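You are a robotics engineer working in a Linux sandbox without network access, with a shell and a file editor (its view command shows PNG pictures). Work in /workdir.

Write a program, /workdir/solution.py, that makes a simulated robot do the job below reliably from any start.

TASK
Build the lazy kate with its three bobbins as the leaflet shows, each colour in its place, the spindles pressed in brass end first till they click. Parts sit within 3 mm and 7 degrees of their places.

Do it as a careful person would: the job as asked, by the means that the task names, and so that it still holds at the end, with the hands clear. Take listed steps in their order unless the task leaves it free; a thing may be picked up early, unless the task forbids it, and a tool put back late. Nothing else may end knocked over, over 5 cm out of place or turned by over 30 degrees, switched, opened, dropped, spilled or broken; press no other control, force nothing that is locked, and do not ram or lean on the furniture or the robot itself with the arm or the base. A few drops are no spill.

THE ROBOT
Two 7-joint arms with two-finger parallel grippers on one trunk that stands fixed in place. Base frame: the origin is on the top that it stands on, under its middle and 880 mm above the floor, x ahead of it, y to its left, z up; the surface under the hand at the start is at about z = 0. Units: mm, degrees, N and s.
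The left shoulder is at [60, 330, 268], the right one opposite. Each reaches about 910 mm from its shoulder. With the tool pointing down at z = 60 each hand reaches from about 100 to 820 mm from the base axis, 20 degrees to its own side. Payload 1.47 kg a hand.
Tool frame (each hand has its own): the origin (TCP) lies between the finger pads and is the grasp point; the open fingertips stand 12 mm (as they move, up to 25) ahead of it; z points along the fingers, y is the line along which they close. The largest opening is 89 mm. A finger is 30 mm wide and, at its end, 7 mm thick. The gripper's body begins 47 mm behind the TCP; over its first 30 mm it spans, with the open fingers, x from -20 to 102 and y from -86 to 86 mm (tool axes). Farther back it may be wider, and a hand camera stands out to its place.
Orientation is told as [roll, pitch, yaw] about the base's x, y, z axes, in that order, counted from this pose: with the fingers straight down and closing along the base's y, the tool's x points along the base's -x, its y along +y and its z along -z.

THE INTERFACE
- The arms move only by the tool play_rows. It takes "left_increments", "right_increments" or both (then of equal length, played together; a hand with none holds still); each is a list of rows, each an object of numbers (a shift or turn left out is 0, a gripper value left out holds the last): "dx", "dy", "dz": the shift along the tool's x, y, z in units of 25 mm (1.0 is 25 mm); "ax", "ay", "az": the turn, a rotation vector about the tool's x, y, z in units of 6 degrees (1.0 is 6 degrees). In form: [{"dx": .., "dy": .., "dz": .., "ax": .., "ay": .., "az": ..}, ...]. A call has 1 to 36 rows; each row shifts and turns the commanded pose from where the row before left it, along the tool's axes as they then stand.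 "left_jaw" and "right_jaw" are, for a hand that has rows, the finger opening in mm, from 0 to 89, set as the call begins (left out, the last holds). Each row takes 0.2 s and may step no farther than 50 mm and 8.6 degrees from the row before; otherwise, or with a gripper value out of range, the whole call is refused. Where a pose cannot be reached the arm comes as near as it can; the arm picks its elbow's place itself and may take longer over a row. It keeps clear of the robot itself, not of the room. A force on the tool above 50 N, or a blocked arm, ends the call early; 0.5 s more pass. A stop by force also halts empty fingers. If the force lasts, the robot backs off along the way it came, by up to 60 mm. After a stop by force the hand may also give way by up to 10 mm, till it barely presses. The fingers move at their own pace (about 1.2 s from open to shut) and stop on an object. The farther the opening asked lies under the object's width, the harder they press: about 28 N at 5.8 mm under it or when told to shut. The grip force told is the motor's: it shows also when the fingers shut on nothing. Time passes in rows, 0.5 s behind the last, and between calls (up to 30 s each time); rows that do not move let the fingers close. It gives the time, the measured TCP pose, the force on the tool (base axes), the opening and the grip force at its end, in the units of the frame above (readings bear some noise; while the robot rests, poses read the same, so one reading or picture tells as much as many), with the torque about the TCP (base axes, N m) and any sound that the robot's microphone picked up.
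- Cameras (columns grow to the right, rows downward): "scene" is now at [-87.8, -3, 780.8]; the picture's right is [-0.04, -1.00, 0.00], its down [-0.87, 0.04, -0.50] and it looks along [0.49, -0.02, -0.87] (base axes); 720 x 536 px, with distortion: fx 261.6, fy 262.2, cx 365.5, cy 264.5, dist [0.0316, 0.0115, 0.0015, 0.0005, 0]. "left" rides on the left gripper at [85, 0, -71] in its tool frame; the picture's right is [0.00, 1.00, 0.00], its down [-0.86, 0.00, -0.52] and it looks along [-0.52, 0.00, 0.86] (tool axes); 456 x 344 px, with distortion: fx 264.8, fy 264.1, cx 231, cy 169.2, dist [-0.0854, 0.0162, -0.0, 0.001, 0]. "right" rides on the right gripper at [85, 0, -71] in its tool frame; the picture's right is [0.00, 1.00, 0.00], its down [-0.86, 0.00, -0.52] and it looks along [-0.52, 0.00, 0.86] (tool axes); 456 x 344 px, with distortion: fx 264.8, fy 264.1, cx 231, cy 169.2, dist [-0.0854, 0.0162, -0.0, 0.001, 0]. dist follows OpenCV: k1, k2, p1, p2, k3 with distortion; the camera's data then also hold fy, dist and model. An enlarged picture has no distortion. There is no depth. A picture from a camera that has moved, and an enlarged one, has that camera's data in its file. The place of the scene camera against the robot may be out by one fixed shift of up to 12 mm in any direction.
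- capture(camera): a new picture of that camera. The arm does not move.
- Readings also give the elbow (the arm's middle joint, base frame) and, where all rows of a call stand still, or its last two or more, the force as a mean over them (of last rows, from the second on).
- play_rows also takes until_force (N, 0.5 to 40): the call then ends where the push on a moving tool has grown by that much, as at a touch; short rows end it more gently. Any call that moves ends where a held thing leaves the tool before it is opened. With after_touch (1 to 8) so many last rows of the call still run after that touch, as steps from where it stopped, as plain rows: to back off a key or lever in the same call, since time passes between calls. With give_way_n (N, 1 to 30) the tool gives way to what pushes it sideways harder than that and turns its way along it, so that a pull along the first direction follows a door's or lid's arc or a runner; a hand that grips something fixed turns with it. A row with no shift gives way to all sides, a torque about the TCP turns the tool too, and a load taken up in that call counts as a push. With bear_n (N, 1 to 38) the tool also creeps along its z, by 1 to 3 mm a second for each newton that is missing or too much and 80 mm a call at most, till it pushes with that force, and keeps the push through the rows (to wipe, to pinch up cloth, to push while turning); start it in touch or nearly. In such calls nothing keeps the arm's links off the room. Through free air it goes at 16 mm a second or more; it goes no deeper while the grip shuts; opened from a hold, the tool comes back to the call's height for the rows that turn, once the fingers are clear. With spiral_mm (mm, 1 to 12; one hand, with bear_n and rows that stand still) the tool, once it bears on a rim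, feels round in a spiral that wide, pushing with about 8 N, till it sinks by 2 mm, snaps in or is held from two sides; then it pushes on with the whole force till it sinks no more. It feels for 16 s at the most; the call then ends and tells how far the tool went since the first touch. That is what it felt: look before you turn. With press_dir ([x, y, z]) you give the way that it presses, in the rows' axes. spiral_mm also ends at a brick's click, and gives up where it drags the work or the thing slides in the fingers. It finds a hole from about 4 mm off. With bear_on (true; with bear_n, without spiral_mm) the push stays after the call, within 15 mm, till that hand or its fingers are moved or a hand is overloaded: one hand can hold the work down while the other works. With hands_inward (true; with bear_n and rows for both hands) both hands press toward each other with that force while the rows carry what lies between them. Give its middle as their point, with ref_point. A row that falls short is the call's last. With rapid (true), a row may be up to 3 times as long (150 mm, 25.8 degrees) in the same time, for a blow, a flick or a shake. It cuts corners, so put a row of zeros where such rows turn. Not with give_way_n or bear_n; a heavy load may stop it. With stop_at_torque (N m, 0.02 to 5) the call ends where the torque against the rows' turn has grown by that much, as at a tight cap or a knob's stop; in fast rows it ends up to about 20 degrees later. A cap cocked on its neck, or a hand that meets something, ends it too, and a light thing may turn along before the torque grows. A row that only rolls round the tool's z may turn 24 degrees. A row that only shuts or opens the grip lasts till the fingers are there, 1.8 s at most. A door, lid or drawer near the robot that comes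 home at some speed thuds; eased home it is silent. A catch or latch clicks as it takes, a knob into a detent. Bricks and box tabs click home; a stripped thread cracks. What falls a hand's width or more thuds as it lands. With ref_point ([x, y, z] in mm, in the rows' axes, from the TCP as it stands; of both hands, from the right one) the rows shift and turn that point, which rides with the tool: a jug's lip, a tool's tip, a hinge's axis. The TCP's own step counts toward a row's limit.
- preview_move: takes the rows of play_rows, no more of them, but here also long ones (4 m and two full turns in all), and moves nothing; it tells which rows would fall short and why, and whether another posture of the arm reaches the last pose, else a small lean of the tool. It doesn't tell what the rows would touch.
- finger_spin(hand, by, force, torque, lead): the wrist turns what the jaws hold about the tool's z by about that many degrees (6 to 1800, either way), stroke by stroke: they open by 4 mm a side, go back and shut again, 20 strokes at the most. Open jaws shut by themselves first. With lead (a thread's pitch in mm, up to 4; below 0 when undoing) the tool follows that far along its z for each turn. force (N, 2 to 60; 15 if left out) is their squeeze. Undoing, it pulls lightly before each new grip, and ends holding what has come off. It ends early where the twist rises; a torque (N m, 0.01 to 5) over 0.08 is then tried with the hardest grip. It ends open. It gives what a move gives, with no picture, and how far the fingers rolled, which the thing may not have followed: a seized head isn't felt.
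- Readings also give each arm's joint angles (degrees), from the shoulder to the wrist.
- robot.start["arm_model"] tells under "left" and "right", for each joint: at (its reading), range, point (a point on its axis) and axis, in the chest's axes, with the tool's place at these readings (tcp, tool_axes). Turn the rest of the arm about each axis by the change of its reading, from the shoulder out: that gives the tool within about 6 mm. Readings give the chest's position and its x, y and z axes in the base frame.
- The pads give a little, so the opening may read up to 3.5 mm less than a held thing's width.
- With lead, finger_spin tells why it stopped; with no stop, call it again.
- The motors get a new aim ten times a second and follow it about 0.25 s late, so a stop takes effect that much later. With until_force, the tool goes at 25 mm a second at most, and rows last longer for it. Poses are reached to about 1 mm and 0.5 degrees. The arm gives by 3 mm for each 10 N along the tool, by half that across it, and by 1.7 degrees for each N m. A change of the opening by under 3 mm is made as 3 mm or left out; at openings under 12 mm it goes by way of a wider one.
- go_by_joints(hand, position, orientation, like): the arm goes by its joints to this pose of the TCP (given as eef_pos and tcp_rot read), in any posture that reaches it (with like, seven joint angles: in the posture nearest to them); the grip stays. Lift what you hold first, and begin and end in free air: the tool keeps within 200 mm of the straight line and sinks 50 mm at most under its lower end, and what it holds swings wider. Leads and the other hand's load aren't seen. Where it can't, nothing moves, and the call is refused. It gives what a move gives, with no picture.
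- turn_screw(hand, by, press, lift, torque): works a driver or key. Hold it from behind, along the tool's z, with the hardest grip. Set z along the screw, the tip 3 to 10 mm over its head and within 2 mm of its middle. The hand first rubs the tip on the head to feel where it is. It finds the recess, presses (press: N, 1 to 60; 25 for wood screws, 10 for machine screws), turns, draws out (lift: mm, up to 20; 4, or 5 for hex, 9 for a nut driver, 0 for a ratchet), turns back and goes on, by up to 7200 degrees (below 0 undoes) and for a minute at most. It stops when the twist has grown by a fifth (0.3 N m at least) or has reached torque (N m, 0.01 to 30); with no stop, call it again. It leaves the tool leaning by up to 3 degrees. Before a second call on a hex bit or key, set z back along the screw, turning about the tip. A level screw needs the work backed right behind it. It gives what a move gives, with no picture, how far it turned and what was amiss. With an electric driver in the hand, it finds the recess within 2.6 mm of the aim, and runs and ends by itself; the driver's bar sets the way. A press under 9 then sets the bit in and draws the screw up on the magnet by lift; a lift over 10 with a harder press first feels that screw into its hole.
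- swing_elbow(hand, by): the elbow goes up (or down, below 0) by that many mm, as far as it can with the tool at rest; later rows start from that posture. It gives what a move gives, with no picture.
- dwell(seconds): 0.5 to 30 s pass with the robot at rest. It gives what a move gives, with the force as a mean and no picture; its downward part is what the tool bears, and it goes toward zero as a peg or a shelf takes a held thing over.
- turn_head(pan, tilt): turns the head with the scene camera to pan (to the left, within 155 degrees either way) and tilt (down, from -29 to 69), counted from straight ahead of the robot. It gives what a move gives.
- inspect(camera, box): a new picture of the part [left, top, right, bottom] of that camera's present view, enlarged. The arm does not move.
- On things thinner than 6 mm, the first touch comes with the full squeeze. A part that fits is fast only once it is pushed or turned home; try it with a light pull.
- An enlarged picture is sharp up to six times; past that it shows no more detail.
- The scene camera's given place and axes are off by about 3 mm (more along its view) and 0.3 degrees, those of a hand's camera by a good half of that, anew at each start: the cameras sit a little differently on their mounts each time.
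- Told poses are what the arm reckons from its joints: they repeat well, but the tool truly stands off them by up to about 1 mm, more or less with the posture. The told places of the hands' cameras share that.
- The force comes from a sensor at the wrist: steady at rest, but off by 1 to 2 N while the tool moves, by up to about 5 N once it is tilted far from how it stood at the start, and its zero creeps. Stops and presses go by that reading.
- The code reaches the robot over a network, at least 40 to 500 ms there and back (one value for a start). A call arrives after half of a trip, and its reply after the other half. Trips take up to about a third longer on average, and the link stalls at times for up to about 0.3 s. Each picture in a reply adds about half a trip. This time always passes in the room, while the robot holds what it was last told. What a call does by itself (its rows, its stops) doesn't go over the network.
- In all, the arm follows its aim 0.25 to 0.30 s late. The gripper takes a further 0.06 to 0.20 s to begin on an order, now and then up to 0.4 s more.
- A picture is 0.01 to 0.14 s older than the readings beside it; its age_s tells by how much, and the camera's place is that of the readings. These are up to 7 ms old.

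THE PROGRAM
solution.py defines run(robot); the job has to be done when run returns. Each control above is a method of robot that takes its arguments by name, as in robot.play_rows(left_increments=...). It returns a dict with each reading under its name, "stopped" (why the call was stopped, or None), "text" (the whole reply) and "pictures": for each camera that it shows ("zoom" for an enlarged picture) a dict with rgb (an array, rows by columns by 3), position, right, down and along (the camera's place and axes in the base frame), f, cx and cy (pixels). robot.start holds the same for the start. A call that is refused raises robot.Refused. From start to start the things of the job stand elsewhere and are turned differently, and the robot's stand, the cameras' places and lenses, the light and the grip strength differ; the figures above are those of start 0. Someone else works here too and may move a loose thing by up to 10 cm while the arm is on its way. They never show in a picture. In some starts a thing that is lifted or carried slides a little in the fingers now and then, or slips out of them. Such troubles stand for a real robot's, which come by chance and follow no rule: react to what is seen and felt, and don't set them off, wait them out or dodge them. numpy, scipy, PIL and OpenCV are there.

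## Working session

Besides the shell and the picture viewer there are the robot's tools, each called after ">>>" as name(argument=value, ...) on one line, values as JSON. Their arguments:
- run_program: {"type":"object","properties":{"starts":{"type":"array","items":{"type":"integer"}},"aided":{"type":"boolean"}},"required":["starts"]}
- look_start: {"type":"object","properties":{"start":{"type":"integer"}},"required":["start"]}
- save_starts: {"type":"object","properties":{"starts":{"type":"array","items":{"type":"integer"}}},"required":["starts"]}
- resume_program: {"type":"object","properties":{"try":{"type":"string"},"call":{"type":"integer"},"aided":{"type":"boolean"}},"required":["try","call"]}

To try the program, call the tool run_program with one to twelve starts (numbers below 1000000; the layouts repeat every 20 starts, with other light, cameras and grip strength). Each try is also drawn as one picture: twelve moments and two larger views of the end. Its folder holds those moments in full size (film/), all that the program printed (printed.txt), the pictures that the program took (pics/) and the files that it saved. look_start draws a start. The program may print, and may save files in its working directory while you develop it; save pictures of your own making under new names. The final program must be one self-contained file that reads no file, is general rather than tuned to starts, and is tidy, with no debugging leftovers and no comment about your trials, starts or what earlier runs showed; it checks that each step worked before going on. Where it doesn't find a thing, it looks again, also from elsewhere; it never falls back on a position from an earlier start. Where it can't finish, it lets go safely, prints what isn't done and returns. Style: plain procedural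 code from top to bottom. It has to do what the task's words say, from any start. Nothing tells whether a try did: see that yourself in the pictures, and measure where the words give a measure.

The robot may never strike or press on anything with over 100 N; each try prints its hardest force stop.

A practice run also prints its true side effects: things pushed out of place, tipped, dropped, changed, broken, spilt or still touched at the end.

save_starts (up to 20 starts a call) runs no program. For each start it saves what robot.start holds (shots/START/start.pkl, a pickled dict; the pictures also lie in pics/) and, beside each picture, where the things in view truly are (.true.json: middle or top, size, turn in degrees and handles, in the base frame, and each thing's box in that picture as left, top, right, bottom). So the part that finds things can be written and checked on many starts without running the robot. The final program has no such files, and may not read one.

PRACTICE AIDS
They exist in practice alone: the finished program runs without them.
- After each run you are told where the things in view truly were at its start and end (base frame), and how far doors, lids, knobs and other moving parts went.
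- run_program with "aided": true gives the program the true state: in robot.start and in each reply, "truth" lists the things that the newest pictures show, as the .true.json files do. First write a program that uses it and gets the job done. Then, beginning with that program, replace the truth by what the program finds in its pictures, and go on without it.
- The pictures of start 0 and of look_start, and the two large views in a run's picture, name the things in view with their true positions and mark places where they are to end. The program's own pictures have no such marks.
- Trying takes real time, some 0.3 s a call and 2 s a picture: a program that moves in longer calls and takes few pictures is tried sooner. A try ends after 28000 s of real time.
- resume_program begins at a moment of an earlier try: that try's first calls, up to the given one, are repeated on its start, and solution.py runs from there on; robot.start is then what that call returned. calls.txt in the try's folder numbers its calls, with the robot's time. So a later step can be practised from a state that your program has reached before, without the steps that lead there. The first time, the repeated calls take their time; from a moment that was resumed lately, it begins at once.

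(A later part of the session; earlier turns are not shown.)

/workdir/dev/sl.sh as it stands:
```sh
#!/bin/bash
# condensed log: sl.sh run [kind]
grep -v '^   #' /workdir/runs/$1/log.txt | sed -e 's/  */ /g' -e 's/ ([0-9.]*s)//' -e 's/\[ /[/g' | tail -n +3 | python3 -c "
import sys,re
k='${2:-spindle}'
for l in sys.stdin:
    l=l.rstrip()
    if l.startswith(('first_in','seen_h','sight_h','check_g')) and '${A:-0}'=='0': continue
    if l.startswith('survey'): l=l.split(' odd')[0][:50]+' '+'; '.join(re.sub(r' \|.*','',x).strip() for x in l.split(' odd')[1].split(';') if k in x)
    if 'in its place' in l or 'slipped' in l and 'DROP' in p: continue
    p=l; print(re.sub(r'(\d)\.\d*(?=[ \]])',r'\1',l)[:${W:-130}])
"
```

View /workdir/m1.png

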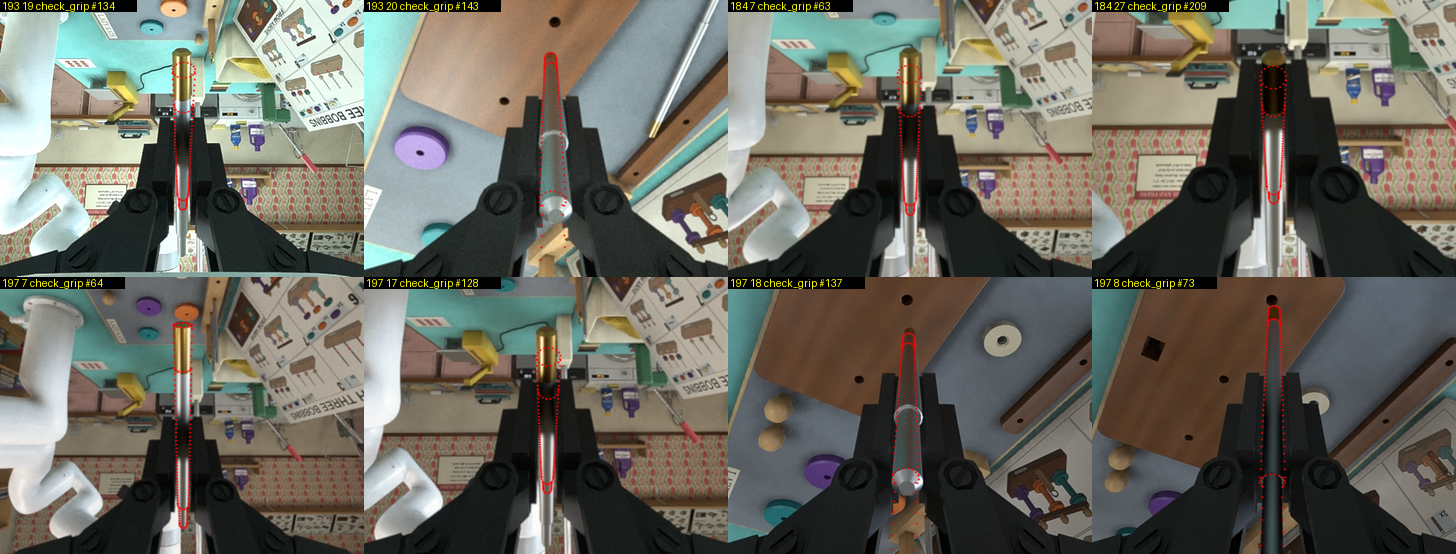

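```bash
cd /workdir/dev && for s in 196 194; do echo "#### $s"; ./sl.sh 023_start$s | tail -n +4 | head -32; done; grep -B6 "didn't reach its place" ../runs/023_start184/log.txt | cut -c1-190 | sed -e 's/  */ /g' | head -16
```

```text
#### 196
survey[4] #46: missing [] spindle [416 -115 16 ] tilt 90 q=0.65
look_closely[5] #51: spindle [435 -289 94 ] tilt 0 q=0.49
press_in[8] #66: True
=== JOB spindle None [265 -84 100 ] t=120 wall=219
look_closely[9] #76: spindle [435 -334 94 ] tilt 0 q=0.47
DROP spindle [301 -137 213]
survey[11] #92: missing [] spindle [416 -115 16 ] tilt 90 q=0.65; spindle [354 -44 16 ] tilt 90 q=0.39
look_closely[12] #97: spindle [350 -48 29] tilt 79 q=0.61
look_closely[13] #102: spindle [350 -48 29] tilt 79 q=0.61
hand_over[15] #108: left
press_in[17] #124: True
=== JOB spindle None [265 -169 100 ] t=216 wall=386
look_closely[18] #136: pad [370 -136 16 ] tilt 0 q=0 | err [0 0 0 ] true tilt 0
!! a pad was in the way and is laid aside
DROP pad [308 -333 143 ]
put_down[19] #142: raised
!! the pad slipped out of the fingers
survey[19] #145: missing [] spindle [416 -115 16 ] tilt 90 q=0.65
look_closely[20] #152: pad [353 -47 16 ] tilt 0 q=0 | err [-0 1 0 ] true tilt 0
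!! a pad was in the way and is laid aside
put_down[21] #158: None
survey[21] #164: missing [] spindle [416 -115 16 ] tilt 90 q=0.65
look_closely[22] #169: knob [447 -205 24] tilt 90 q=0 | err [2 -0 1] true tilt 89
!! the knob has to be laid down for a better grip
put_down[23] #176: None
survey[23] #182: missing [] spindle [416 -115 16 ] tilt 90 q=0.65
!! there is no room to grip the spindle
survey[24] #185: missing [] spindle [416 -115 16 ] tilt 90 q=0.65
!! there is no room to grip the spindle
survey[25] #188: missing [('spindle', None)] 
search_with_hands[26] #191: None
!! there is no room to grip the spindle
#### 194
survey[4] #45: missing [('spindle', None)] 
look_closely[5] #50: spindle [435 -290 94 ] tilt 0 q=0.52
press_in[8] #65: True
=== JOB spindle None [265 -84 100 ] t=128 wall=238
look_closely[9] #75: spindle [434 -334 94 ] tilt 0 q=0.46
DROP spindle [399 -282 216]
survey[11] #91: missing [('spindle', None)] spindle [363 -219 16 ] tilt 90 q=0.53
look_closely[12] #96: spindle [364 -218 16 ] tilt 90 q=0.62
look_closely[13] #101: spindle [364 -218 16 ] tilt 90 q=0.62
!! the spindle has to be laid down for a better grip
put_down[14] #107: None
survey[14] #113: missing [('spindle', None)] spindle [247 -403 15] tilt 89 q=0.00
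look_closely[15] #118: spindle [246 -401 16 ] tilt 90 q=0.63
look_closely[16] #123: spindle [246 -401 16 ] tilt 90 q=0.63
!! the spindle slipped out of the fingers
survey[17] #131: missing [('spindle', None)] spindle [252 -399 16 ] tilt 90 q=0.62
look_closely[18] #136: spindle [252 -400 16 ] tilt 90 q=0.61
look_closely[19] #141: spindle [252 -400 16 ] tilt 90 q=0.61
hand_over[21] #147: left
press_in[23] #163: True
=== JOB spindle None [264 -169 100 ] t=316 wall=574
search_with_hands[24] #171: None
look_closely[24] #176: spindle [359 -136 22] tilt 96 q=0.57
look_closely[25] #181: spindle [359 -136 22] tilt 96 q=0.57
DROP spindle [365 -145 223]
hand_over[26] #187: raised
!! the spindle slipped out of the fingers
survey[26] #192: missing [('spindle', None)] 
search_with_hands[27] #195: None
!! no spindle is to be found
survey[27] #245: missing [('spindle', None)] 
search_with_hands[28] #248: None
 #70 t=147.3 l n=36 p=[250.8 297.5 192.9] r=[-3.0, -16.1, 27.5] F=[-0.2, -0.5, -0.1] w=7.5 
 #71 t=149.2 l n=5 p=[249.5 300.8 128.8] r=[0.1, -17.5, 20.0] F=[-0.1, 0.0, 0.2] w=7.5 left hand out of reach, approached as far as the arm can: row 5 (row 5: joint 2, 4 at its end (1 is 
 #72 t=150.2 l n=1 p=[250.5 301.4 127.4] r=[0.1, -17.5, 20.1] F=[0.0, 0.1, -0.4] w=7.5 left hand out of reach, approached as far as the arm can: row 1 (row 1: joint 2, 4 at its end (1 is 
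 #73 t=151.2 l n=1 p=[250.4 301.2 126.2] r=[0.3, -16.9, 20.0] F=[0.2, -0.4, -0.3] w=7.5 left hand out of reach, approached as far as the arm can: row 1 (row 1: joint 2, 4 at its end (1 is
 #74 t=152.2 l n=1 p=[250.5 301.2 126.3] r=[0.3, -17.0, 20.0] F=[0.3, -0.1, -0.4] w=7.5 left hand out of reach, approached as far as the arm can: row 1 (row 1: joint 2, 4 at its end (1 is
put_down[8] #69 (0.2s): raised
!! the left hand didn't reach its place
--
 #123 t=231.0 go_by_joints 
 #124 t=234.0 l n=10 p=[250.1 301. 129.4] r=[0.1, -17.6, 20.2] F=[-0.1, 0.0, -0.1] w=7.5 left hand out of reach, approached as far as the arm can: row 10 (row 10: joint 2, 4 at its end (
 #125 t=235.0 l n=1 p=[250.8 300.8 127.9] r=[0.1, -17.5, 20.2] F=[0.1, -0.1, -0.1] w=7.5 left hand out of reach, approached as far as the arm can: row 1 (row 1: joint 2, 4 at its end (1 i
 #126 t=236.1 l n=1 p=[250.6 301. 127. ] r=[0.3, -17.0, 20.1] F=[0.3, -0.3, 0.0] w=7.5 left hand out of reach, approached as far as the arm can: row 1 (row 1: joint 2, 4 at its end (1 is
 #127 t=237.1 l n=1 p=[250.7 300.6 125.6] r=[0.3, -17.0, 20.1] F=[-0.3, 0.0, -0.2] w=7.5 left hand out of reach, approached as far as the arm can: row 1 (row 1: joint 2, 4 at its end (1 i
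put_down[15] #123 (0.2s): raised
!! the left hand didn't reach its place
```

```bash
cd /workdir; ls; ls dev; cat mk.sh; cat dev/ed.py; wc -l dev/p[1-5].py
```

```text
bak
dev
dump.py
dump.txt
m1.png
m2.png
mk.sh
mont.py
pics
runs
shots
solution.py
start0
col.py
drop.py
drop3.py
e1.py
e2.py
e3.py
e4.py
e5.py
e6.py
e7.py
e8.py
e9.py
ed.py
geo.py
hook.py
lg.sh
lib0.py
p1.py
p2.py
p3.py
p4.py
p5.py
res.py
rl.py
sl.sh
slog.py
t1.py
t2.py
t3.py
t4.py
t5.py
t6.py
t7.py
t8.py
tl.py
u1.py
u10.py
u11.py
u12.py
u13.py
u14.py
u15.py
u16.py
u17.py
u18.py
u2.py
u3.py
u4.py
u5.py
u6.py
u7.py
u8.py
u9.py
x1.py
#!/bin/bash
cat "$@" > /workdir/solution.py
def sub(f,a,b):
    f=f'/workdir/dev/{f}.py'; s=open(f).read(); assert s.count(a)==1,(f,a,s.count(a)); open(f,'w').write(s.replace(a,b))
def func(f,name,new):
    """replace a top-level function"""
    import re
    f=f'/workdir/dev/{f}.py'; s=open(f).read(); a=s.index(f'def {name}(')
    m=re.search(r'\n\n\n(?=\S)',s[a:]); b=a+m.start()+1 if m else len(s)
    open(f,'w').write(s[:a]+new.strip('\n')+'\n'+s[b:])
  170 dev/p1.py
  210 dev/p2.py
  316 dev/p3.py
  245 dev/p4.py
  699 dev/p5.py
 1640 total
```

```bash
cd /workdir; cat dev/p1.py dev/p2.py
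```

```text
"""Builds the lazy kate with its three bobbins as the leaflet shows.

The head camera finds the fixtures, the loose parts and the leaflet's colour order.
The hand cameras fit each part's edges before it is taken, while it is held and after
it is put on. Units are mm, degrees and N; a pose is a pair (position, rotation).
"""
import cv2
import numpy as np
from scipy.spatial.transform import Rotation

EYE = np.eye(3)
UP = EYE[2]
NOISE = np.random.default_rng(0).normal(size=(12, 900, 6))
STATE = {}


# ---------------------------------------------------------------- poses

def turn(axis, degrees):
    return Rotation.from_rotvec(np.multiply(axis, degrees), degrees=True).as_matrix()


def unit(v):
    return v / (np.linalg.norm(v, axis=-1, keepdims=True) + 1e-9)


def compose(a, b):
    return a[0] + a[1] @ b[0], a[1] @ b[1]


def invert(a):
    return -a[1].T @ a[0], a[1].T


def apply(pose, points):
    return pose[0] + np.asarray(points, float) @ pose[1].T


def raised(pose, by):
    return pose[0] + UP * by, pose[1]


def swung(pose, pivot, rotation):
    return pivot + rotation @ (pose[0] - pivot), rotation @ pose[1]


def angle(a, b):
    return np.degrees(np.arccos(np.clip(unit(a) @ unit(b), -1, 1)))


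def turn_onto(a, b):
    """The least rotation that takes the direction a to b."""
    return turn(unit(np.cross(a, b)), angle(a, b))


def grid(*axes):
    return np.stack(np.meshgrid(*axes, indexing="ij"), -1).reshape(-1, len(axes)).astype(float)


def span(low, high, step):
    return np.linspace(low, high, int(np.ceil(abs(high - low) / step)) + 1)


# ---------------------------------------------------------------- shapes
# A shape lies about its middle with z up as it is built in. It holds its edges
# (points with tangents), points on its skin, and what tells inside from outside.

def circle(radius, middle, u=EYE[0], v=EYE[1]):
    a = np.linspace(0, 2 * np.pi, int(12 + 1.3 * radius), endpoint=False)[:, None]
    return np.hstack([middle + radius * (np.cos(a) * u + np.sin(a) * v), np.cos(a) * v - np.sin(a) * u])


def line(a, b, step=4):
    a, b = np.array(a, float), np.array(b, float)
    count = max(int(np.linalg.norm(b - a) / step), 3)
    points = a + (b - a) * (np.arange(count)[:, None] + 0.5) / count
    return np.hstack([points, np.tile(unit(b - a), (count, 1))])


def frame_lines(x, y, z, corner=0, step=4, at=(0, 0, 0)):
    sides = [line([s * x, corner - y, z], [s * x, y - corner, z], step) for s in (-1, 1)]
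    sides += [line([corner - x, s * y, z], [x - corner, s * y, z], step) for s in (-1, 1)]
    return np.vstack(sides) + np.r_[at, 0, 0, 0]


def block_skin(low, high, step):
    points = grid(*[span(a, b, step) for a, b in zip(low, high)])
    return points[((points == low) | (points == high)).any(1)]


def lathe(outline, rims, walls=(), bulge=()):
    """A turned part: its outline (r, z), the corners that show as rims, its straight walls, its rounded part."""
    outline = np.array(outline, float)
    section = np.zeros((1700, 400), np.uint8)
    cv2.fillPoly(section, [np.round(outline * 10 + (0, 850)).astype(np.int32)], 1)
    skin = []
    for a, b in zip(outline, np.roll(outline, -1, 0)):
        for r, z in np.linspace(a, b, int(np.linalg.norm(b - a) / 4) + 1, endpoint=False):
            skin += [(r * np.cos(t), r * np.sin(t), z) for t in span(0, 2 * np.pi, 4 / (r + 1))[1:]]
    return dict(edges=np.vstack([circle(r, UP * z) for r, z in rims]), skin=np.array(skin), walls=walls,
                bulge=np.array([point[:3] for r, z in bulge for point in circle(r, UP * z)]),
                section=cv2.erode(section, np.ones((7, 7), np.uint8)), half=outline[:, 1].max(), step=4)


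def block(x, y, low, high, edges, step=4):
    skin = block_skin([-x, -y, low], [x, y, high], step)
    return dict(edges=np.vstack(edges), skin=skin, walls=(), bulge=(), box=([-x, -y, low], [x, y, high]),
                half=-low, step=step)


def make_shapes():
    pad = [(5.8, -4), (15.9, -4), (15.9, 4), (5.8, 4), (4.4, 2.6), (4.4, -2.6)]
    pulley = [(5.8, -8), (28, -8), (28, -4), (24, 0), (28, 4), (28, 8), (12.6, 8), (11.2, 6.6), (11.2, 3),
              (4.4, 3), (4.4, -6.6)]
    disc = [(12.6, -5.5), (28, -5.5), (28, 2.5), (25, 5.5), (4.4, 5.5), (4.4, 0.9), (5.8, -0.5), (11.2, -0.5),
            (11.2, -4.1)]
    core = [(5.8, -40), (10.9, -40), (10.9, 40), (5.8, 40), (4.4, 38.6), (4.4, -38.6)]
    knob = [(0, -13.5), (8.2, -13.5), (8.2, -8.2), (11.9, -3.7), (12.1, 2), (12, 5.3), (9.4, 10.5), (4.6, 13.5), (0, 13.5)]
    spindle = [(0, -78), (4, -78), (4, 50), (3, 50), (3, 76.5), (1.5, 78), (0, 78)]
    shapes = dict(
        pad=lathe(pad, pad[:4], [(15.9, -4, 4)]),
        pulley=lathe(pulley, pulley[:3] + pulley[4:7] + pulley[8:10], [(28, -8, -4), (28, 4, 8)]),
        disc=lathe(disc, disc[:5] + disc[6:8], [(28, -5.5, 2.5)]),
        core=lathe(core, core, [(10.9, -40, 40)]),
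        knob=lathe(knob, [(8.2, -13.5), (3.3, -13.4)], [(8.2, -13.5, -8.2)], knob[2:-1]),
        spindle=lathe(spindle, [(4, -78), (4, -58), (4, 50), (3, 76.5)], [(4, -78, 50), (3, 50, 76.5)]),
        bar=block(12, 105, -5, 5, [frame_lines(12, 105, z, 5) for z in (-5, 5)]
                  + [circle(3.5, [0, y, z]) for y in (-85, 0, 85) for z in (-5, 5)]),
        post=block(7, 10, -58.5, 31.5, [frame_lines(7, 10, z, 0, 2) for z in (-58.5, 31.5)]
                   + [line([x, y, -58], [x, y, 31]) for x in (-7, 7) for y in (-10, 10)]
                   + [circle(r, UP * 45, EYE[1], UP) for r in (9.7, 13.5)]),
        base=block(62.7, 125, -13, 13, [frame_lines(62.7, 125, 13, 12, 10), frame_lines(7.2, 10.2, 13, 0, 2, MORTISE)]
                   + [circle(4.3, hole + UP * 13) for hole in HOLES], 6),
        rack=block(15, 97.5, -10, 10, [frame_lines(15, 97.5, z, 4, 5) for z in (-10, 10)]),
        board=block(149, 439, -6, 6, [frame_lines(149, 439, 6, 0, 14)], 30),
        leaflet=block(148.5, 210, -0.5, 0.5, [frame_lines(148.5, 210, 0.5, 0, 8)], 10))
    shapes["post"]["skin"] = np.vstack([shapes["post"]["skin"], circle(13.5, UP * 45, EYE[1], UP)[:, :3]])
    for shape in shapes.values():
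        shape["size"] = np.linalg.norm(shape["skin"], axis=1).max()
    return shapes


HOLES = np.array([[20, 85, 0], [20, 0, 0], [20, -85, 0]])  # in the base, from left to right
MORTISE = np.array([-43.2, 0, 0])
SHAPES = make_shapes()


def is_inside(shape, points):
    if "box" in shape:
        return ((points > np.add(shape["box"][0], 0.3)) & (points < np.add(shape["box"][1], -0.3))).all(-1)
    column = np.clip(np.hypot(points[..., 0], points[..., 1]) * 10, 0, 399).astype(int)
    return shape["section"][np.clip(points[..., 2] * 10 + 850, 0, 1699).astype(int), column] > 0


def seen_edges(shape, eye):
    """The shape's edges and outlines that show from the point eye (in its own frame)."""
    edges = [shape["edges"]]
    for radius, low, high in shape["walls"]:
        side = np.arccos(min(radius / (np.hypot(*eye[:2]) + 1e-6), 1))
        for a in np.arctan2(eye[1], eye[0]) + np.array([-side, side]):
            x, y = radius * np.cos(a), radius * np.sin(a)
            edges.append(line([x, y, low], [x, y, high], 3))
    if len(shape["bulge"]):
        u, rays = unit(np.cross(eye, [0.31, 0.95, 0.02])), shape["bulge"] - eye
        flat = np.c_[rays @ u, rays @ np.cross(unit(eye), u)] / (rays @ unit(eye))[:, None]
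        corners = shape["bulge"][cv2.convexHull(np.float32(1000 * flat), returnPoints=False).ravel()]
        edges += [line(a, b) for a, b in zip(corners, np.roll(corners, -1, 0))]
    edges = np.vstack(edges)
    rays = edges[:, None, :3] + unit(eye - edges[:, :3])[:, None] * np.geomspace(0.6, 90, 40)[:, None]
    return edges[~is_inside(shape, rays).any(1)]


# ---------------------------------------------------------------- pictures
# Colours as log red/green, log blue/green and log brightness, against the board's grey.

COLOURS = dict(
    board=[(0, 0, 0.1), (0, 0, -0.4)],
    table=[(-0.38, -0.08, 0.22), (-0.22, -0.06, 0.45), (-0.44, -0.09, -0.1)],
    cream=[(0.08, -0.16, 0.5), (0.08, -0.17, 0.1)],
    paper=[(0.02, -0.05, 0.45)],
    wood=[(0.23, -0.33, 0.2), (0.27, -0.42, -0.1)],
    walnut=[(0.37, -0.33, -0.3), (0.27, -0.2, -0.15), (0.35, -0.3, -0.8)],
    orange=[(0.5, -0.52, 0.2), (0.62, -0.7, -0.2)],
    brass=[(0.3, -0.85, -0.1)],
    purple=[(0.35, 0.48, 0), (0.4, 0.5, -0.5), (0.2, 0.3, 0.2)],
    teal=[(-0.58, -0.02, -0.05), (-0.85, -0.04, -0.5), (-0.42, 0, -0.2)],
    black=[(0, 0, -1.3)])
SWATCHES = np.array([c for tones in COLOURS.values() for c in tones], np.float32)
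SWATCH_NAMES = np.array([name for name, tones in COLOURS.items() for _ in tones])


def log_colour(rgb):
    r, g, b = cv2.split(np.log(rgb.astype(np.float32) + 8))
    return cv2.merge([r - g, b - g, (r + g + b) / 3])


def make_view(picture, pose, camera):
    """A picture with its camera, and maps of how clearly an edge runs in which direction."""
    lens = np.array([[picture["f"], 0, picture["cx"] - 0.5], [0, picture["f"], picture["cy"] - 0.5], [0, 0, 1]])
    image = cv2.GaussianBlur(picture["rgb"].astype(np.float32), (0, 0), 1)
    weighted = log_colour(image + 12) * np.float32([1.5, 1.5, 1])
    gx, gy = cv2.Sobel(weighted, -1, 1, 0, scale=1 / 8), cv2.Sobel(weighted, -1, 0, 1, scale=1 / 8)
    xx, yy, xy = (gx * gx).sum(2), (gy * gy).sum(2), (gx * gy).sum(2)
    level = cv2.dilate(xx + yy, np.ones((5, 5), np.uint8)) + 6 * np.median(xx + yy) + 0.006 ** 2
    return dict(camera=camera, told=pose, lens=lens, colour=log_colour(image),
                edges={0: cv2.merge([(xx - yy) / level, 2 * xy / level])})


def camera_pose(view):
    position, axes = compose(view["told"], STATE["mount_error"][view["camera"]])
    return position + STATE["bias"][view["camera"]], axes


def project(view, points):
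    position, axes = invert(camera_pose(view))
    u, v, depth = cv2.split(cv2.transform(np.float32(points).reshape(1, -1, 3), view["lens"] @ np.c_[axes, position]))
    depth = np.maximum(depth, 1)
    return cv2.merge([u / depth, v / depth]).reshape(*np.shape(points)[:-1], 2)


def on_level(view, pixels, z):
    """Where the rays of these pixels meet the height z."""
    position, axes = camera_pose(view)
    rays = np.c_[pixels, np.ones(len(pixels))] @ np.linalg.inv(view["lens"]).T @ axes.T
    return position + rays * ((z - position[2]) / np.minimum(rays[:, 2], -1e-3))[:, None]


def pixels_per_mm(view, point):
    return view["lens"][0, 0] / np.linalg.norm(point - camera_pose(view)[0])


def sample(image, pixels):
    return cv2.remap(image, np.float32(pixels), None, cv2.INTER_LINEAR)


def in_picture(view, pixels):
    height, width = view["colour"].shape[:2]
    u, v = pixels[..., 0], pixels[..., 1]
    return (u > 1) & (v > 1) & (u < width - 2) & (v < height - 5)


def set_grey(view):
    """Takes the grey of the board, which fills most of the room before the robot, as the camera's neutral colour."""
    pixels = grid(*[range(0, size, 4) for size in view["colour"].shape[1::-1]])
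    colour = view["colour"][pixels[:, 1].astype(int), pixels[:, 0].astype(int)]
    near = (abs(on_level(view, pixels, 0)[:, :2] - (330, 0)) < (170, 450)).all(1) & (colour[:, 2] > 3.8)
    STATE["grey"][view["camera"]] = np.median(colour[near & (abs(colour[:, :2] - (-0.04, 0)) < 0.2).all(1)], 0)


def scale_of(view):
    """A picture's pixels per mm on the table."""
    return pixels_per_mm(view, on_level(view, np.array([view["colour"].shape[1::-1]]) / 2, 0)[0])


def lighting(view, colour):
    """How sun and shade tint the bare board around each pixel."""
    step = int(8 * scale_of(view)) + 1
    coarse = colour[::step, ::step]
    ground = on_level(view, grid(*map(range, coarse.shape[:2]))[:, ::-1] * step, BOARD_TOP)
    bare = (abs(STATE["floor"][cells_of(ground)] - BOARD_TOP) < 1).reshape(coarse.shape[:2])
    bare &= (abs(coarse) < (0.25, 0.3, 1)).all(-1)
    tint = np.zeros_like(coarse)
    for row, column in np.ndindex(bare.shape):
        near = np.s_[max(row - 5, 0):row + 6, max(column - 5, 0):column + 6]
        if bare[near].sum() > 25:
            tint[row, column] = np.median(coarse[near][bare[near]], 0)
    return cv2.resize(tint, colour.shape[1::-1])


def colour_mask(view, *names):
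    if "swatch" not in view:
        colour = (view["colour"] - STATE["grey"][view["camera"]]).astype(np.float32)
        if "leaflet" in STATE["fixtures"]:
            colour -= lighting(view, colour)
        weights = np.float32([1, 1, 0.08])
        view["swatch"] = np.argmin([((colour - s) ** 2) @ weights for s in SWATCHES], 0)
    return np.isin(SWATCH_NAMES, names)[view["swatch"]].astype(np.float32)


def silhouettes(view, things, grow=2):
    mask = np.zeros(view["colour"].shape[:2], np.uint8)
    for thing in things:
        pixels = project(view, apply(thing["pose"], SHAPES[thing["kind"]]["skin"]))
        hull = cv2.convexHull(np.clip(pixels, -3000, 3000).round().astype(np.int32))
        cv2.fillPoly(mask, [hull], 1)
        cv2.polylines(mask, [hull], True, 1, 1 + int(2 * grow * pixels_per_mm(view, thing["pose"][0])))
    return mask > 0


# ---------------------------------------------------------------- fitting shapes to pictures

USUAL_EDGES = {kind: len(seen_edges(shape, np.array([250, 150, 500]))) for kind, shape in SHAPES.items()}


def template(view, kind, pose):
    """The points of a shape's visible edges, with the direction that each has in the picture."""
    edges = seen_edges(SHAPES[kind], apply(invert(pose), camera_pose(view)[0]))
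    pixels = project(view, apply(pose, edges[:, :3]))
    along = project(view, apply(pose, edges[:, :3] + 0.1 * edges[:, 3:])) - pixels
    double = 2 * np.arctan2(along[:, 1], along[:, 0])
    return edges[:, :3], -np.float32(np.c_[np.cos(double), np.sin(double)]), in_picture(view, pixels)


def edge_score(view, points, directions, blur):
    """How well each column of points lies on edges of these directions, from -1 to 1."""
    level = int(np.clip(np.log2(max(blur * pixels_per_mm(view, points[0, 0]), 0.5)) + 1, 0, 5))
    if level not in view["edges"]:
        sigma = 2.0 ** (level - 1)
        view["edges"][level] = cv2.GaussianBlur(view["edges"][0], (0, 0), sigma) * np.hypot(1, sigma / 1.3)
    seen = sample(view["edges"][level], project(view, points))
    return (directions[:, 0] @ seen[..., 0] + directions[:, 1] @ seen[..., 1]) / len(points)


def placed_points(positions, rotations, points):
    """Each point (rows) under each pose (columns)."""
    poses = np.dstack([np.broadcast_to(rotations, (len(positions), 3, 3)), positions]).reshape(-1, 4)
    return (np.float32(np.c_[points, np.ones(len(points))]) @ np.float32(poses.T)).reshape(len(points), -1, 3)


def spindle_marks(view, positions, rotations):
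    """For each pose, how clearly a spindle's brass stands out from its shaft, and its shaft shines against its flanks."""
    axis = project(view, placed_points(positions, rotations, grid([0], [0], span(-75, 70, 4))))
    side = unit((axis[-1] - axis[0])[:, ::-1] * (1, -1)) * pixels_per_mm(view, positions[0])
    left, *middle, right = (sample(view["colour"], axis + side * by) for by in (-6.5, -2, 0, 2, 6.5))
    middle = np.mean(middle, 0)
    yellow, shine = middle @ (-0.5, -1, 0), (middle - np.maximum(left, right))[6:, :, 2]
    return np.clip((yellow[:4].mean(0) - yellow[6:].mean(0) - 0.06) / 0.4, 0, 1), np.clip(shine / 0.35, 0, 1).mean(0)


def with_gloss(score, view, kind, positions, rotations):
    """Edge scores; for a lying spindle, whose edges are faint, they count along with its marks."""
    if kind != "spindle" or abs(np.reshape(rotations, (-1, 9))[0, 8]) > 0.5:
        return score
    brass, shine = spindle_marks(view, positions, rotations)
    return np.maximum(0.5 * score + 0.45 * shine * (0.4 + 0.6 * brass), score)


def fit(views, kind, pose, spread, axes=EYE, resting=False, stiffness=0.0, pivot=None):
    """The pose near this one that lies best on the pictures' edges, and its score.

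    spread is how far it may be off along and about the given axes, which run through its
    middle or the pivot. A resting thing takes its height from what it lies on.
    """
    shape, spread = SHAPES[kind], np.array(spread, float)
    free = spread > 0
    count = (120, 120, 150, 300, 500, 700, 900)[free.sum()]
    mean, root, best = np.zeros(6), np.diag(spread), pose
    for noise in NOISE:
        trials = mean + noise[:count] @ root.T
        trials[0] = mean
        turns = Rotation.from_rotvec(trials[:, 3:] @ axes.T, degrees=True).as_matrix()
        positions, rotations = swung(pose, pose[0] if pivot is None else pivot, turns)
        positions += trials[:, :3] @ axes.T
        if resting:
            positions[:, 2] = resting_height(kind, positions, rotations, not spread[3:5].any())
        best = positions[0], rotations[0]
        scatter = (positions + rotations @ shape["skin"][0]).std(0).max()
        if scatter < 0.04:
            break
        score = -stiffness * (trials[:, free] ** 2 / spread[free] ** 2).sum(1)
        for view in views:
            points, directions, shown = template(view, kind, best)
            if shown.sum() > 10:
                points = placed_points(positions, rotations, points[shown])
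                on_edges = edge_score(view, points, directions[shown], max(0.4 * scatter, 0.12))
                score = score + with_gloss(on_edges, view, kind, positions, rotations) / len(views)
        elite = trials[np.argsort(score)[-count // 12:]]
        mean = elite.mean(0)
        values, vectors = np.linalg.eigh(1.3 * np.cov(elite.T) + 0.06 * root @ root.T)
        root = vectors * np.sqrt(np.maximum(values, 0))
    return best, np.mean([match(view, kind, best) for view in views])


def match(view, kind, pose):
    """How well a shape lies on a picture's edges; a pose that explains more of them counts for more."""
    points, directions, shown = template(view, kind, pose)
    if shown.sum() <= 10:
        return 0.0
    score = edge_score(view, apply(pose, points[shown])[:, None], directions[shown], 0.25)
    return with_gloss(score * min(shown.sum() / USUAL_EDGES[kind], 1.3) ** 0.45, view, kind, pose[0][None], pose[1])[0]
```

```bash
cd /workdir; cat dev/p3.py
```

```text
# ---------------------------------------------------------------- the room as a map of heights
# A thing is a dict with its kind, colour and pose.

CELL = 2
CORNER = (-100, -900)
CELLS = (500, 900)
BOARD_TOP = 12


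def all_things():
    """Everything known that stands on the board or the table."""
    return [thing for kind, thing in STATE["fixtures"].items() if kind != "board"] + STATE["built"] + STATE["loose"]


def cells_of(points):
    return tuple(np.clip((points[..., i] - CORNER[i]) / CELL + 0.5, 0, CELLS[i] - 1).astype(np.int32) for i in (0, 1))


def spread_out(heights, by):
    disc = cv2.getStructuringElement(cv2.MORPH_ELLIPSE, (2 * int(abs(by) / CELL) + 1,) * 2)
    return cv2.dilate(heights, disc) if by > 0 else cv2.erode(heights, disc)


def height_map(things):
    heights = np.zeros(CELLS, np.float32)
    for thing in things:
        points = apply(thing["pose"], SHAPES[thing["kind"]]["skin"])
        layer, outline = np.zeros(CELLS, np.float32), np.zeros(CELLS, np.uint8)
        index = cells_of(points)
        np.maximum.at(layer, index, points[:, 2])
        cv2.fillPoly(outline, [cv2.convexHull(np.c_[index[1], index[0]].astype(np.int32))], 1)
        size = int(SHAPES[thing["kind"]]["step"] / CELL) + 3 | 1
        heights = np.maximum(heights, cv2.dilate(layer, np.ones((size, size), np.uint8)) * outline)
    return heights


def lay_floor():
    """The heights that loose parts can lie on, and where they can't lie: far from the board."""
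    tops = [thing for kind, thing in STATE["fixtures"].items() if kind != "leaflet"]
    STATE["floor"] = spread_out(height_map(tops), -2)
    STATE["foreign"] = cv2.distanceTransform(np.uint8(STATE["floor"] == 0), cv2.DIST_L2, 3) * CELL > 140


def resting_height(kind, positions, rotations, level):
    """How high a shape's middle lies in each pose: borne by its middle if level, else by any of its skin."""
    skin = SHAPES[kind]["skin"]
    points = placed_points(positions * 0, rotations, skin[::len(skin) // 160 * 2 + 1])
    return (STATE["floor"][cells_of(np.float32(positions) + points * (0.3 if level else 1))] - points[..., 2]).max(0)


def edging(view):
    """The board's wooden edging in a picture."""
    band = np.zeros(view["colour"].shape[:2], np.uint8)
    if "board" in STATE["fixtures"]:
        pose = STATE["fixtures"]["board"]["pose"]
        for points in (apply(pose, SHAPES["board"]["edges"][:, :3] - UP * depth) for depth in (0, 9)):
            outline = cv2.convexHull(np.clip(project(view, points), -3000, 3000).astype(np.int32))
            cv2.polylines(band, [outline], True, 1, int(14 * pixels_per_mm(view, pose[0])) + 1)
    return band > 0


def map_clutter(views):
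    """How high unknown things may stand on each spot: up to where the ground shows behind them."""
    spots = np.c_[grid(range(CELLS[0]), range(CELLS[1])) * CELL + CORNER, STATE["floor"].ravel()]
    heights = np.full(len(spots), np.inf)
    for view in views:
        strange = (colour_mask(view, "board", "table") == 0) & ~silhouettes(view, all_things(), 3) & ~edging(view)
        strange = cv2.morphologyEx(np.float32(strange), cv2.MORPH_OPEN, np.ones((3, 3)))
        strange = cv2.morphologyEx(strange, cv2.MORPH_CLOSE, np.ones((7, 7)))
        index = np.flatnonzero(in_picture(view, project(view, spots)))
        own, rise = np.full(len(spots), np.inf), 0
        while len(index) and rise < 150:
            own[index] = rise
            u, v = np.clip(project(view, spots[index] + UP * rise), 0, np.array(strange.shape[::-1]) - 1).astype(int).T
            index, rise = index[strange[v, u] > 0], rise + 5
        heights = np.minimum(heights, own)
    heights = np.where(np.isfinite(heights) & (heights > 10), spots[:, 2] + heights - 5, 0)
    STATE["clutter"] = heights.reshape(CELLS).astype(np.float32)


# ---------------------------------------------------------------- finding things

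def attitudes(tilts, headings, spins=(0,)):
    """Rotations that lean a shape by each tilt toward each heading."""
    return [turn(UP, heading) @ turn(EYE[1], tilt) @ turn(UP, spin)
            for tilt in tilts for heading in headings for spin in spins]


def around(step, end=360):
    return range(0, end, step)


SQUARE = attitudes([0], range(-15, 16, 3))
FLAT = attitudes([0], [0]) + attitudes([22], around(45))
STEEP = attitudes([45], around(30)) + attitudes([68, 90], around(20))
OVERTURNED = attitudes([135, 158], around(30)) + attitudes([112], around(20))
# For each kind: its colours (None: its own), its usual and its rarer ways of lying, the step of
# the search, and how far its middle may be from the nearest spot of its colour.
LOOKS = dict(
    base=(["walnut"], SQUARE, [], 6, 0),
    board=(["board"], SQUARE, [], 12, 0),
    rack=(["wood"], SQUARE, [], 5, 6),
    leaflet=(["paper", "board", "cream"], attitudes([-61], range(-15, 16, 3)), [], 8, 30),
    spindle=(["brass", "wood", "orange"], FLAT[:1] + attitudes([90], around(3)),
             attitudes([75, 105], around(3)), 3, 3),
    pad=(["cream", "paper"], FLAT, STEEP, 2.5, 6),
    pulley=(None, FLAT + attitudes([180], [0]), STEEP + OVERTURNED, 3, 6),
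    core=(None, FLAT[:1] + attitudes([90], around(8, 180)), attitudes([45, 70], around(10)), 3, 3),
    disc=(None, FLAT + attitudes([180], [0]), STEEP + OVERTURNED, 3, 6),
    bar=(["walnut"], attitudes([0], around(3, 180)), attitudes([10, 25], around(4), [90]), 4, 5),
    knob=(["wood"], FLAT[:1] + attitudes([90], around(20)), attitudes([180], [0]), 2.5, 2),
    post=(["wood"], attitudes([90], around(6), (0, 90)),
          attitudes([0], around(20, 180)) + attitudes([72, 108], around(8)), 4, 3))


def colour_points(kind):
    """Points of a shape that show its colour."""
    skin = SHAPES[kind]["skin"]
    skin = skin[skin[:, 2] < dict(spindle=-59, post=31).get(kind, np.inf)]
    middle = skin.mean(0)
    return middle + 0.85 * (skin[::len(skin) // 80 * 2 + 1] - middle)


def colour_share(view, kind, mask, positions, rotation):
    """How much of a shape shows its colour in each position."""
    pixels = project(view, placed_points(positions, rotation, colour_points(kind)))
    share = sample(mask, pixels).sum(0) / np.maximum(in_picture(view, pixels).sum(0), 0.6 * len(pixels))
    return np.minimum(share, 1.5 * spindle_marks(view, positions, rotation)[0]) if kind == "spindle" else share


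def quality(view, thing):
    """How well a thing shows in a picture where it is believed to be, from 0 to about 1."""
    if thing.get("racked"):
        return match(view, thing["kind"], thing["pose"])
    mask = colour_mask(view, *(LOOKS[thing["kind"]][0] or [thing["colour"]]))
    share = colour_share(view, thing["kind"], mask, thing["pose"][0][None], thing["pose"][1])[0]
    return match(view, thing["kind"], thing["pose"]) * min(1, 0.2 + share / 0.7)


def rough_guesses(view, kind, colour, known, rotations, area=None):
    """Tries the kind in each rotation on every unexplained spot of its colour; the best come first."""
    names, _, _, step, reach = LOOKS[kind]
    mask = colour_mask(view, *(names or [colour]))
    scale = scale_of(view)
    spots = mask * ~silhouettes(view, known, 1)
    thin, thick = (cv2.morphologyEx(spots, cv2.MORPH_OPEN, np.ones((int(size * scale) + 1,) * 2)) for size in (3, 13))
    spots = np.where(edging(view) & (names is not None), thick, thin)
    spots = cv2.dilate(spots, np.ones((int(2 * reach * scale) + 1,) * 2))
    pixels = grid(*[np.arange(0, size, step * scale) for size in mask.shape[::-1]])
    pixels = pixels[spots[pixels[:, 1].astype(int), pixels[:, 0].astype(int)] > 0]
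    ground = on_level(view, pixels, 130 if kind == "leaflet" else 20)[:, :2]
    if area is None:
        inside = ~STATE["foreign"][cells_of(ground)]
    else:
        inside = ((ground > area[0]) & (ground < area[1])).all(1)
    pixels, patches = pixels[inside], (ground[inside] // (30 * step)) @ (1000, 1)
    middle, guesses = colour_points(kind).mean(0), []
    for patch in np.unique(patches):
        seeds = pixels[patches == patch]
        for rotation in rotations:
            anchor, level = rotation @ middle, tilt_of(kind, rotation) < 0.5
            positions = on_level(view, seeds, 20) - anchor
            for _ in range(2):
                positions[:, 2] = resting_height(kind, positions, rotation, level)
                positions = on_level(view, seeds, positions[:, 2] + anchor[2]) - anchor
            share = colour_share(view, kind, mask, positions, rotation)
            if share.max() < 0.35:
                continue
            keep = np.argsort(-share)[:np.clip((share > share.max() - 0.25).sum(), 1, 300)]
            points, directions, shown = template(view, kind, (positions[keep[0]], rotation))
            if shown.sum() > 10:
                score = edge_score(view, placed_points(positions[keep], rotation, points), directions, 0.6 * step)
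                score = with_gloss(score, view, kind, positions[keep], rotation) * np.minimum(1, 0.2 + share[keep] / 0.7)
                guesses.append((score.max(), (positions[keep[score.argmax()]], rotation)))
    return sorted(guesses, key=lambda guess: -guess[0])


def levelled(kind, rotation):
    """The nearest way in which a thing would stand or lie on a flat top."""
    if "box" in SHAPES[kind]:
        axis = rotation[:, abs(rotation[2]).argmax()]
    else:
        axis = rotation[:, 2] if abs(rotation[2, 2]) > 0.7 else unit(UP - rotation[2, 2] * rotation[:, 2])
    return turn_onto(axis * np.sign(axis[2]), UP) @ rotation


def tilt_of(kind, rotation):
    """By how much a thing leans from that."""
    return np.degrees(Rotation.from_matrix(levelled(kind, rotation) @ rotation.T).magnitude())


def settle(view, thing, slack):
    """A thing fitted on what it lies on: as on a flat top or, if that fits clearly better, leaning."""
    kind, pose = thing["kind"], thing["pose"]
    size, options = SHAPES[kind]["size"], []
    swing = 0 if abs(pose[1][2, 2]) > 0.9999 and "box" not in SHAPES[kind] else 60 * slack / size
    if tilt_of(kind, pose[1]) < 0.5:
        pose, _ = fit([view], kind, pose, [slack, slack, 0, 0, 0, swing], resting=True)
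        options.append(dict(thing, pose=pose, quality=quality(view, dict(thing, pose=pose))))
    if not options or 0.15 < options[0]["quality"] < 0.6 and kind != "knob":
        lean = min(300 / size, 8)
        pose, _ = fit([view], kind, pose, [slack, slack, 0, lean, lean, swing], resting=True)
        if tilt_of(kind, pose[1]) > 0.8 * lean:
            options.append(dict(thing, pose=pose, quality=quality(view, dict(thing, pose=pose)) - 0.06))
        elif not options:
            return settle(view, dict(thing, pose=(pose[0], levelled(kind, pose[1]))), slack)
    best = max(options, key=lambda option: option["quality"])
    return dict(best, quality=best["quality"] - 0.05 * (best["pose"][1][2, 2] < -0.5))


def candidates(view, kind, colour, known, count, rare=False):
    """The best guesses for so many things of a kind, each fitted."""
    tried = []
    for score, pose in rough_guesses(view, kind, colour, known, LOOKS[kind][2 if rare else 1]):
        near = [other for other in tried if np.linalg.norm(other[0] - pose[0]) < 25]
        shown = in_picture(view, project(view, apply(pose, SHAPES[kind]["skin"]))).mean()
        if score > 0.12 and shown > 0.6 and len(near) < 3 and len(tried) < 3 + 3 * count:
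            tried.append(pose)
    return [settle(view, dict(kind=kind, colour=colour, pose=pose), 0.7 * LOOKS[kind][3]) for pose in tried]


def overlap(a, b):
    """Whether two things would take up the same room."""
    if np.linalg.norm(a["pose"][0] - b["pose"][0]) > SHAPES[a["kind"]]["size"] + SHAPES[b["kind"]]["size"]:
        return False
    return any(is_inside(SHAPES[one["kind"]], apply(compose(invert(one["pose"]), other["pose"]),
                                                    0.8 * SHAPES[other["kind"]]["skin"])).mean() > 0.1
               for one, other in ((a, b), (b, a)))


def is_free(thing, others):
    """Whether a part could be there: not on foreign ground nor in one of the others, though a spindle may lie across them."""
    others = [other for other in others if (other["kind"] == "spindle") == (thing["kind"] == "spindle")]
    return not STATE["foreign"][cells_of(thing["pose"][0])] and not any(overlap(thing, other) for other in others)


def missing_parts():
    """The (kind, colour) pairs of the parts that are neither built in nor known to lie somewhere."""
    missing = list(STATE["parts"])
    for thing in STATE["built"] + STATE["loose"]:
        missing.remove((thing["kind"], thing["colour"]))
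    return missing


def find_parts(views):
    """Adds to the loose parts those of the missing ones that the pictures show."""
    for rare, least in ((False, 0.45), (False, 0.3), (True, 0.3)):
        found, missing = [], missing_parts()
        for kind, colour in sorted(set(missing), key=str):
            alike = ["leaflet"] + dict(bar=[] if rare else ["base"]).get(kind, ["rack"])
            known = STATE["built"] + STATE["loose"] + STATE["mistaken"] + [STATE["fixtures"][name] for name in alike]
            for view in views:
                found += candidates(view, kind, colour, known, missing.count((kind, colour)), rare)
        for thing in sorted(found, key=lambda one: -one["quality"]):
            if thing["quality"] > least and (thing["kind"], thing["colour"]) in missing_parts():
                if is_free(thing, all_things() + STATE["mistaken"]):
                    STATE["loose"].append(thing)


def find_racked(views):
    """Adds those of the missing spindles, and the post, that stand in the rack."""
    rack = STATE["fixtures"]["rack"]["pose"]
    for kind in ("post", "spindle"):
        slots = apply(rack, [[0, y, SHAPES[kind]["half"] - 6] for y in span(-90, 90, 1.5)])
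        scores = np.zeros((len(views), len(slots)))
        for row, view in zip(scores, views):
            for part in np.array_split(np.arange(len(slots)), 6):
                points, directions, _ = template(view, kind, (slots[part].mean(0), rack[1]))
                row[part] = edge_score(view, placed_points(slots[part], rack[1], points), directions, 1)
        for _ in range(missing_parts().count((kind, None))):
            for thing in STATE["loose"] + STATE["mistaken"]:
                scores[:, np.linalg.norm(slots - thing["pose"][0], axis=1) < 36] = -1
            view, slot = np.unravel_index(scores.argmax(), scores.shape)
            pose, score = fit([views[view]], kind, (slots[slot], rack[1]), [0.7, 1, 0, 0.5, 0, 0], rack[1], stiffness=0.005)
            if score > 0.25:
                STATE["loose"].append(dict(kind=kind, colour=None, pose=pose, quality=score, racked=True))


def find_fixtures(view):
    """Finds the base, the board under it, the rack and the leaflet behind them; tells whether all are there."""
    fixtures = STATE["fixtures"] = {}
    STATE["floor"] = np.full(CELLS, BOARD_TOP, np.float32)
    area = np.array([[70, -720], [640, 720]])
    for kind in ("base", "board", "rack", "leaflet"):
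        step, found = LOOKS[kind][3], []
        if kind == "board":
            base = fixtures["base"]["pose"]
            guesses = [(apply(base, [x, 0, -19]), base[1]) for x in (60, 75, 90)]
        else:
            guesses = [pose for _, pose in rough_guesses(view, kind, None, all_things(), LOOKS[kind][1], area)[:4]]
        for pose in guesses:
            spread = np.array([step, step, 0, 0, 0, 1.5])
            pose, _ = fit([view], kind, pose, spread, resting=kind == "leaflet")
            pose, _ = fit([view], kind, pose, spread / 4, resting=kind == "leaflet")
            found.append(dict(kind=kind, colour=None, pose=pose))
        fixtures[kind] = max(found, key=lambda thing: quality(view, thing), default=None)
        if not found or quality(view, fixtures[kind]) < 0.27:
            return False
        if kind == "board":
            area = fixtures["board"]["pose"][0][:2] + np.array([[-160, -440], [160, 440]])
        if kind == "rack":
            lay_floor()
            area = fixtures["board"]["pose"][0][:2] + np.array([[170, -450], [350, 450]])
    return True


def colour_order(view):
    """The bobbins' colours from left to right in the leaflet's picture of the finished kate."""
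    panel = grid(span(-140, -72, 1), span(-45, 85, 1), [0.5])
    pixels = project(view, apply(STATE["fixtures"]["leaflet"]["pose"], panel))[None]
    weights = {colour: sample(colour_mask(view, colour), pixels)[0] for colour in ("teal", "orange", "purple")}
    if min(weight.sum() for weight in weights.values()) < 15:
        return None
    return sorted(weights, key=lambda colour: -np.median(panel[weights[colour] > 0.5, 1]))
```

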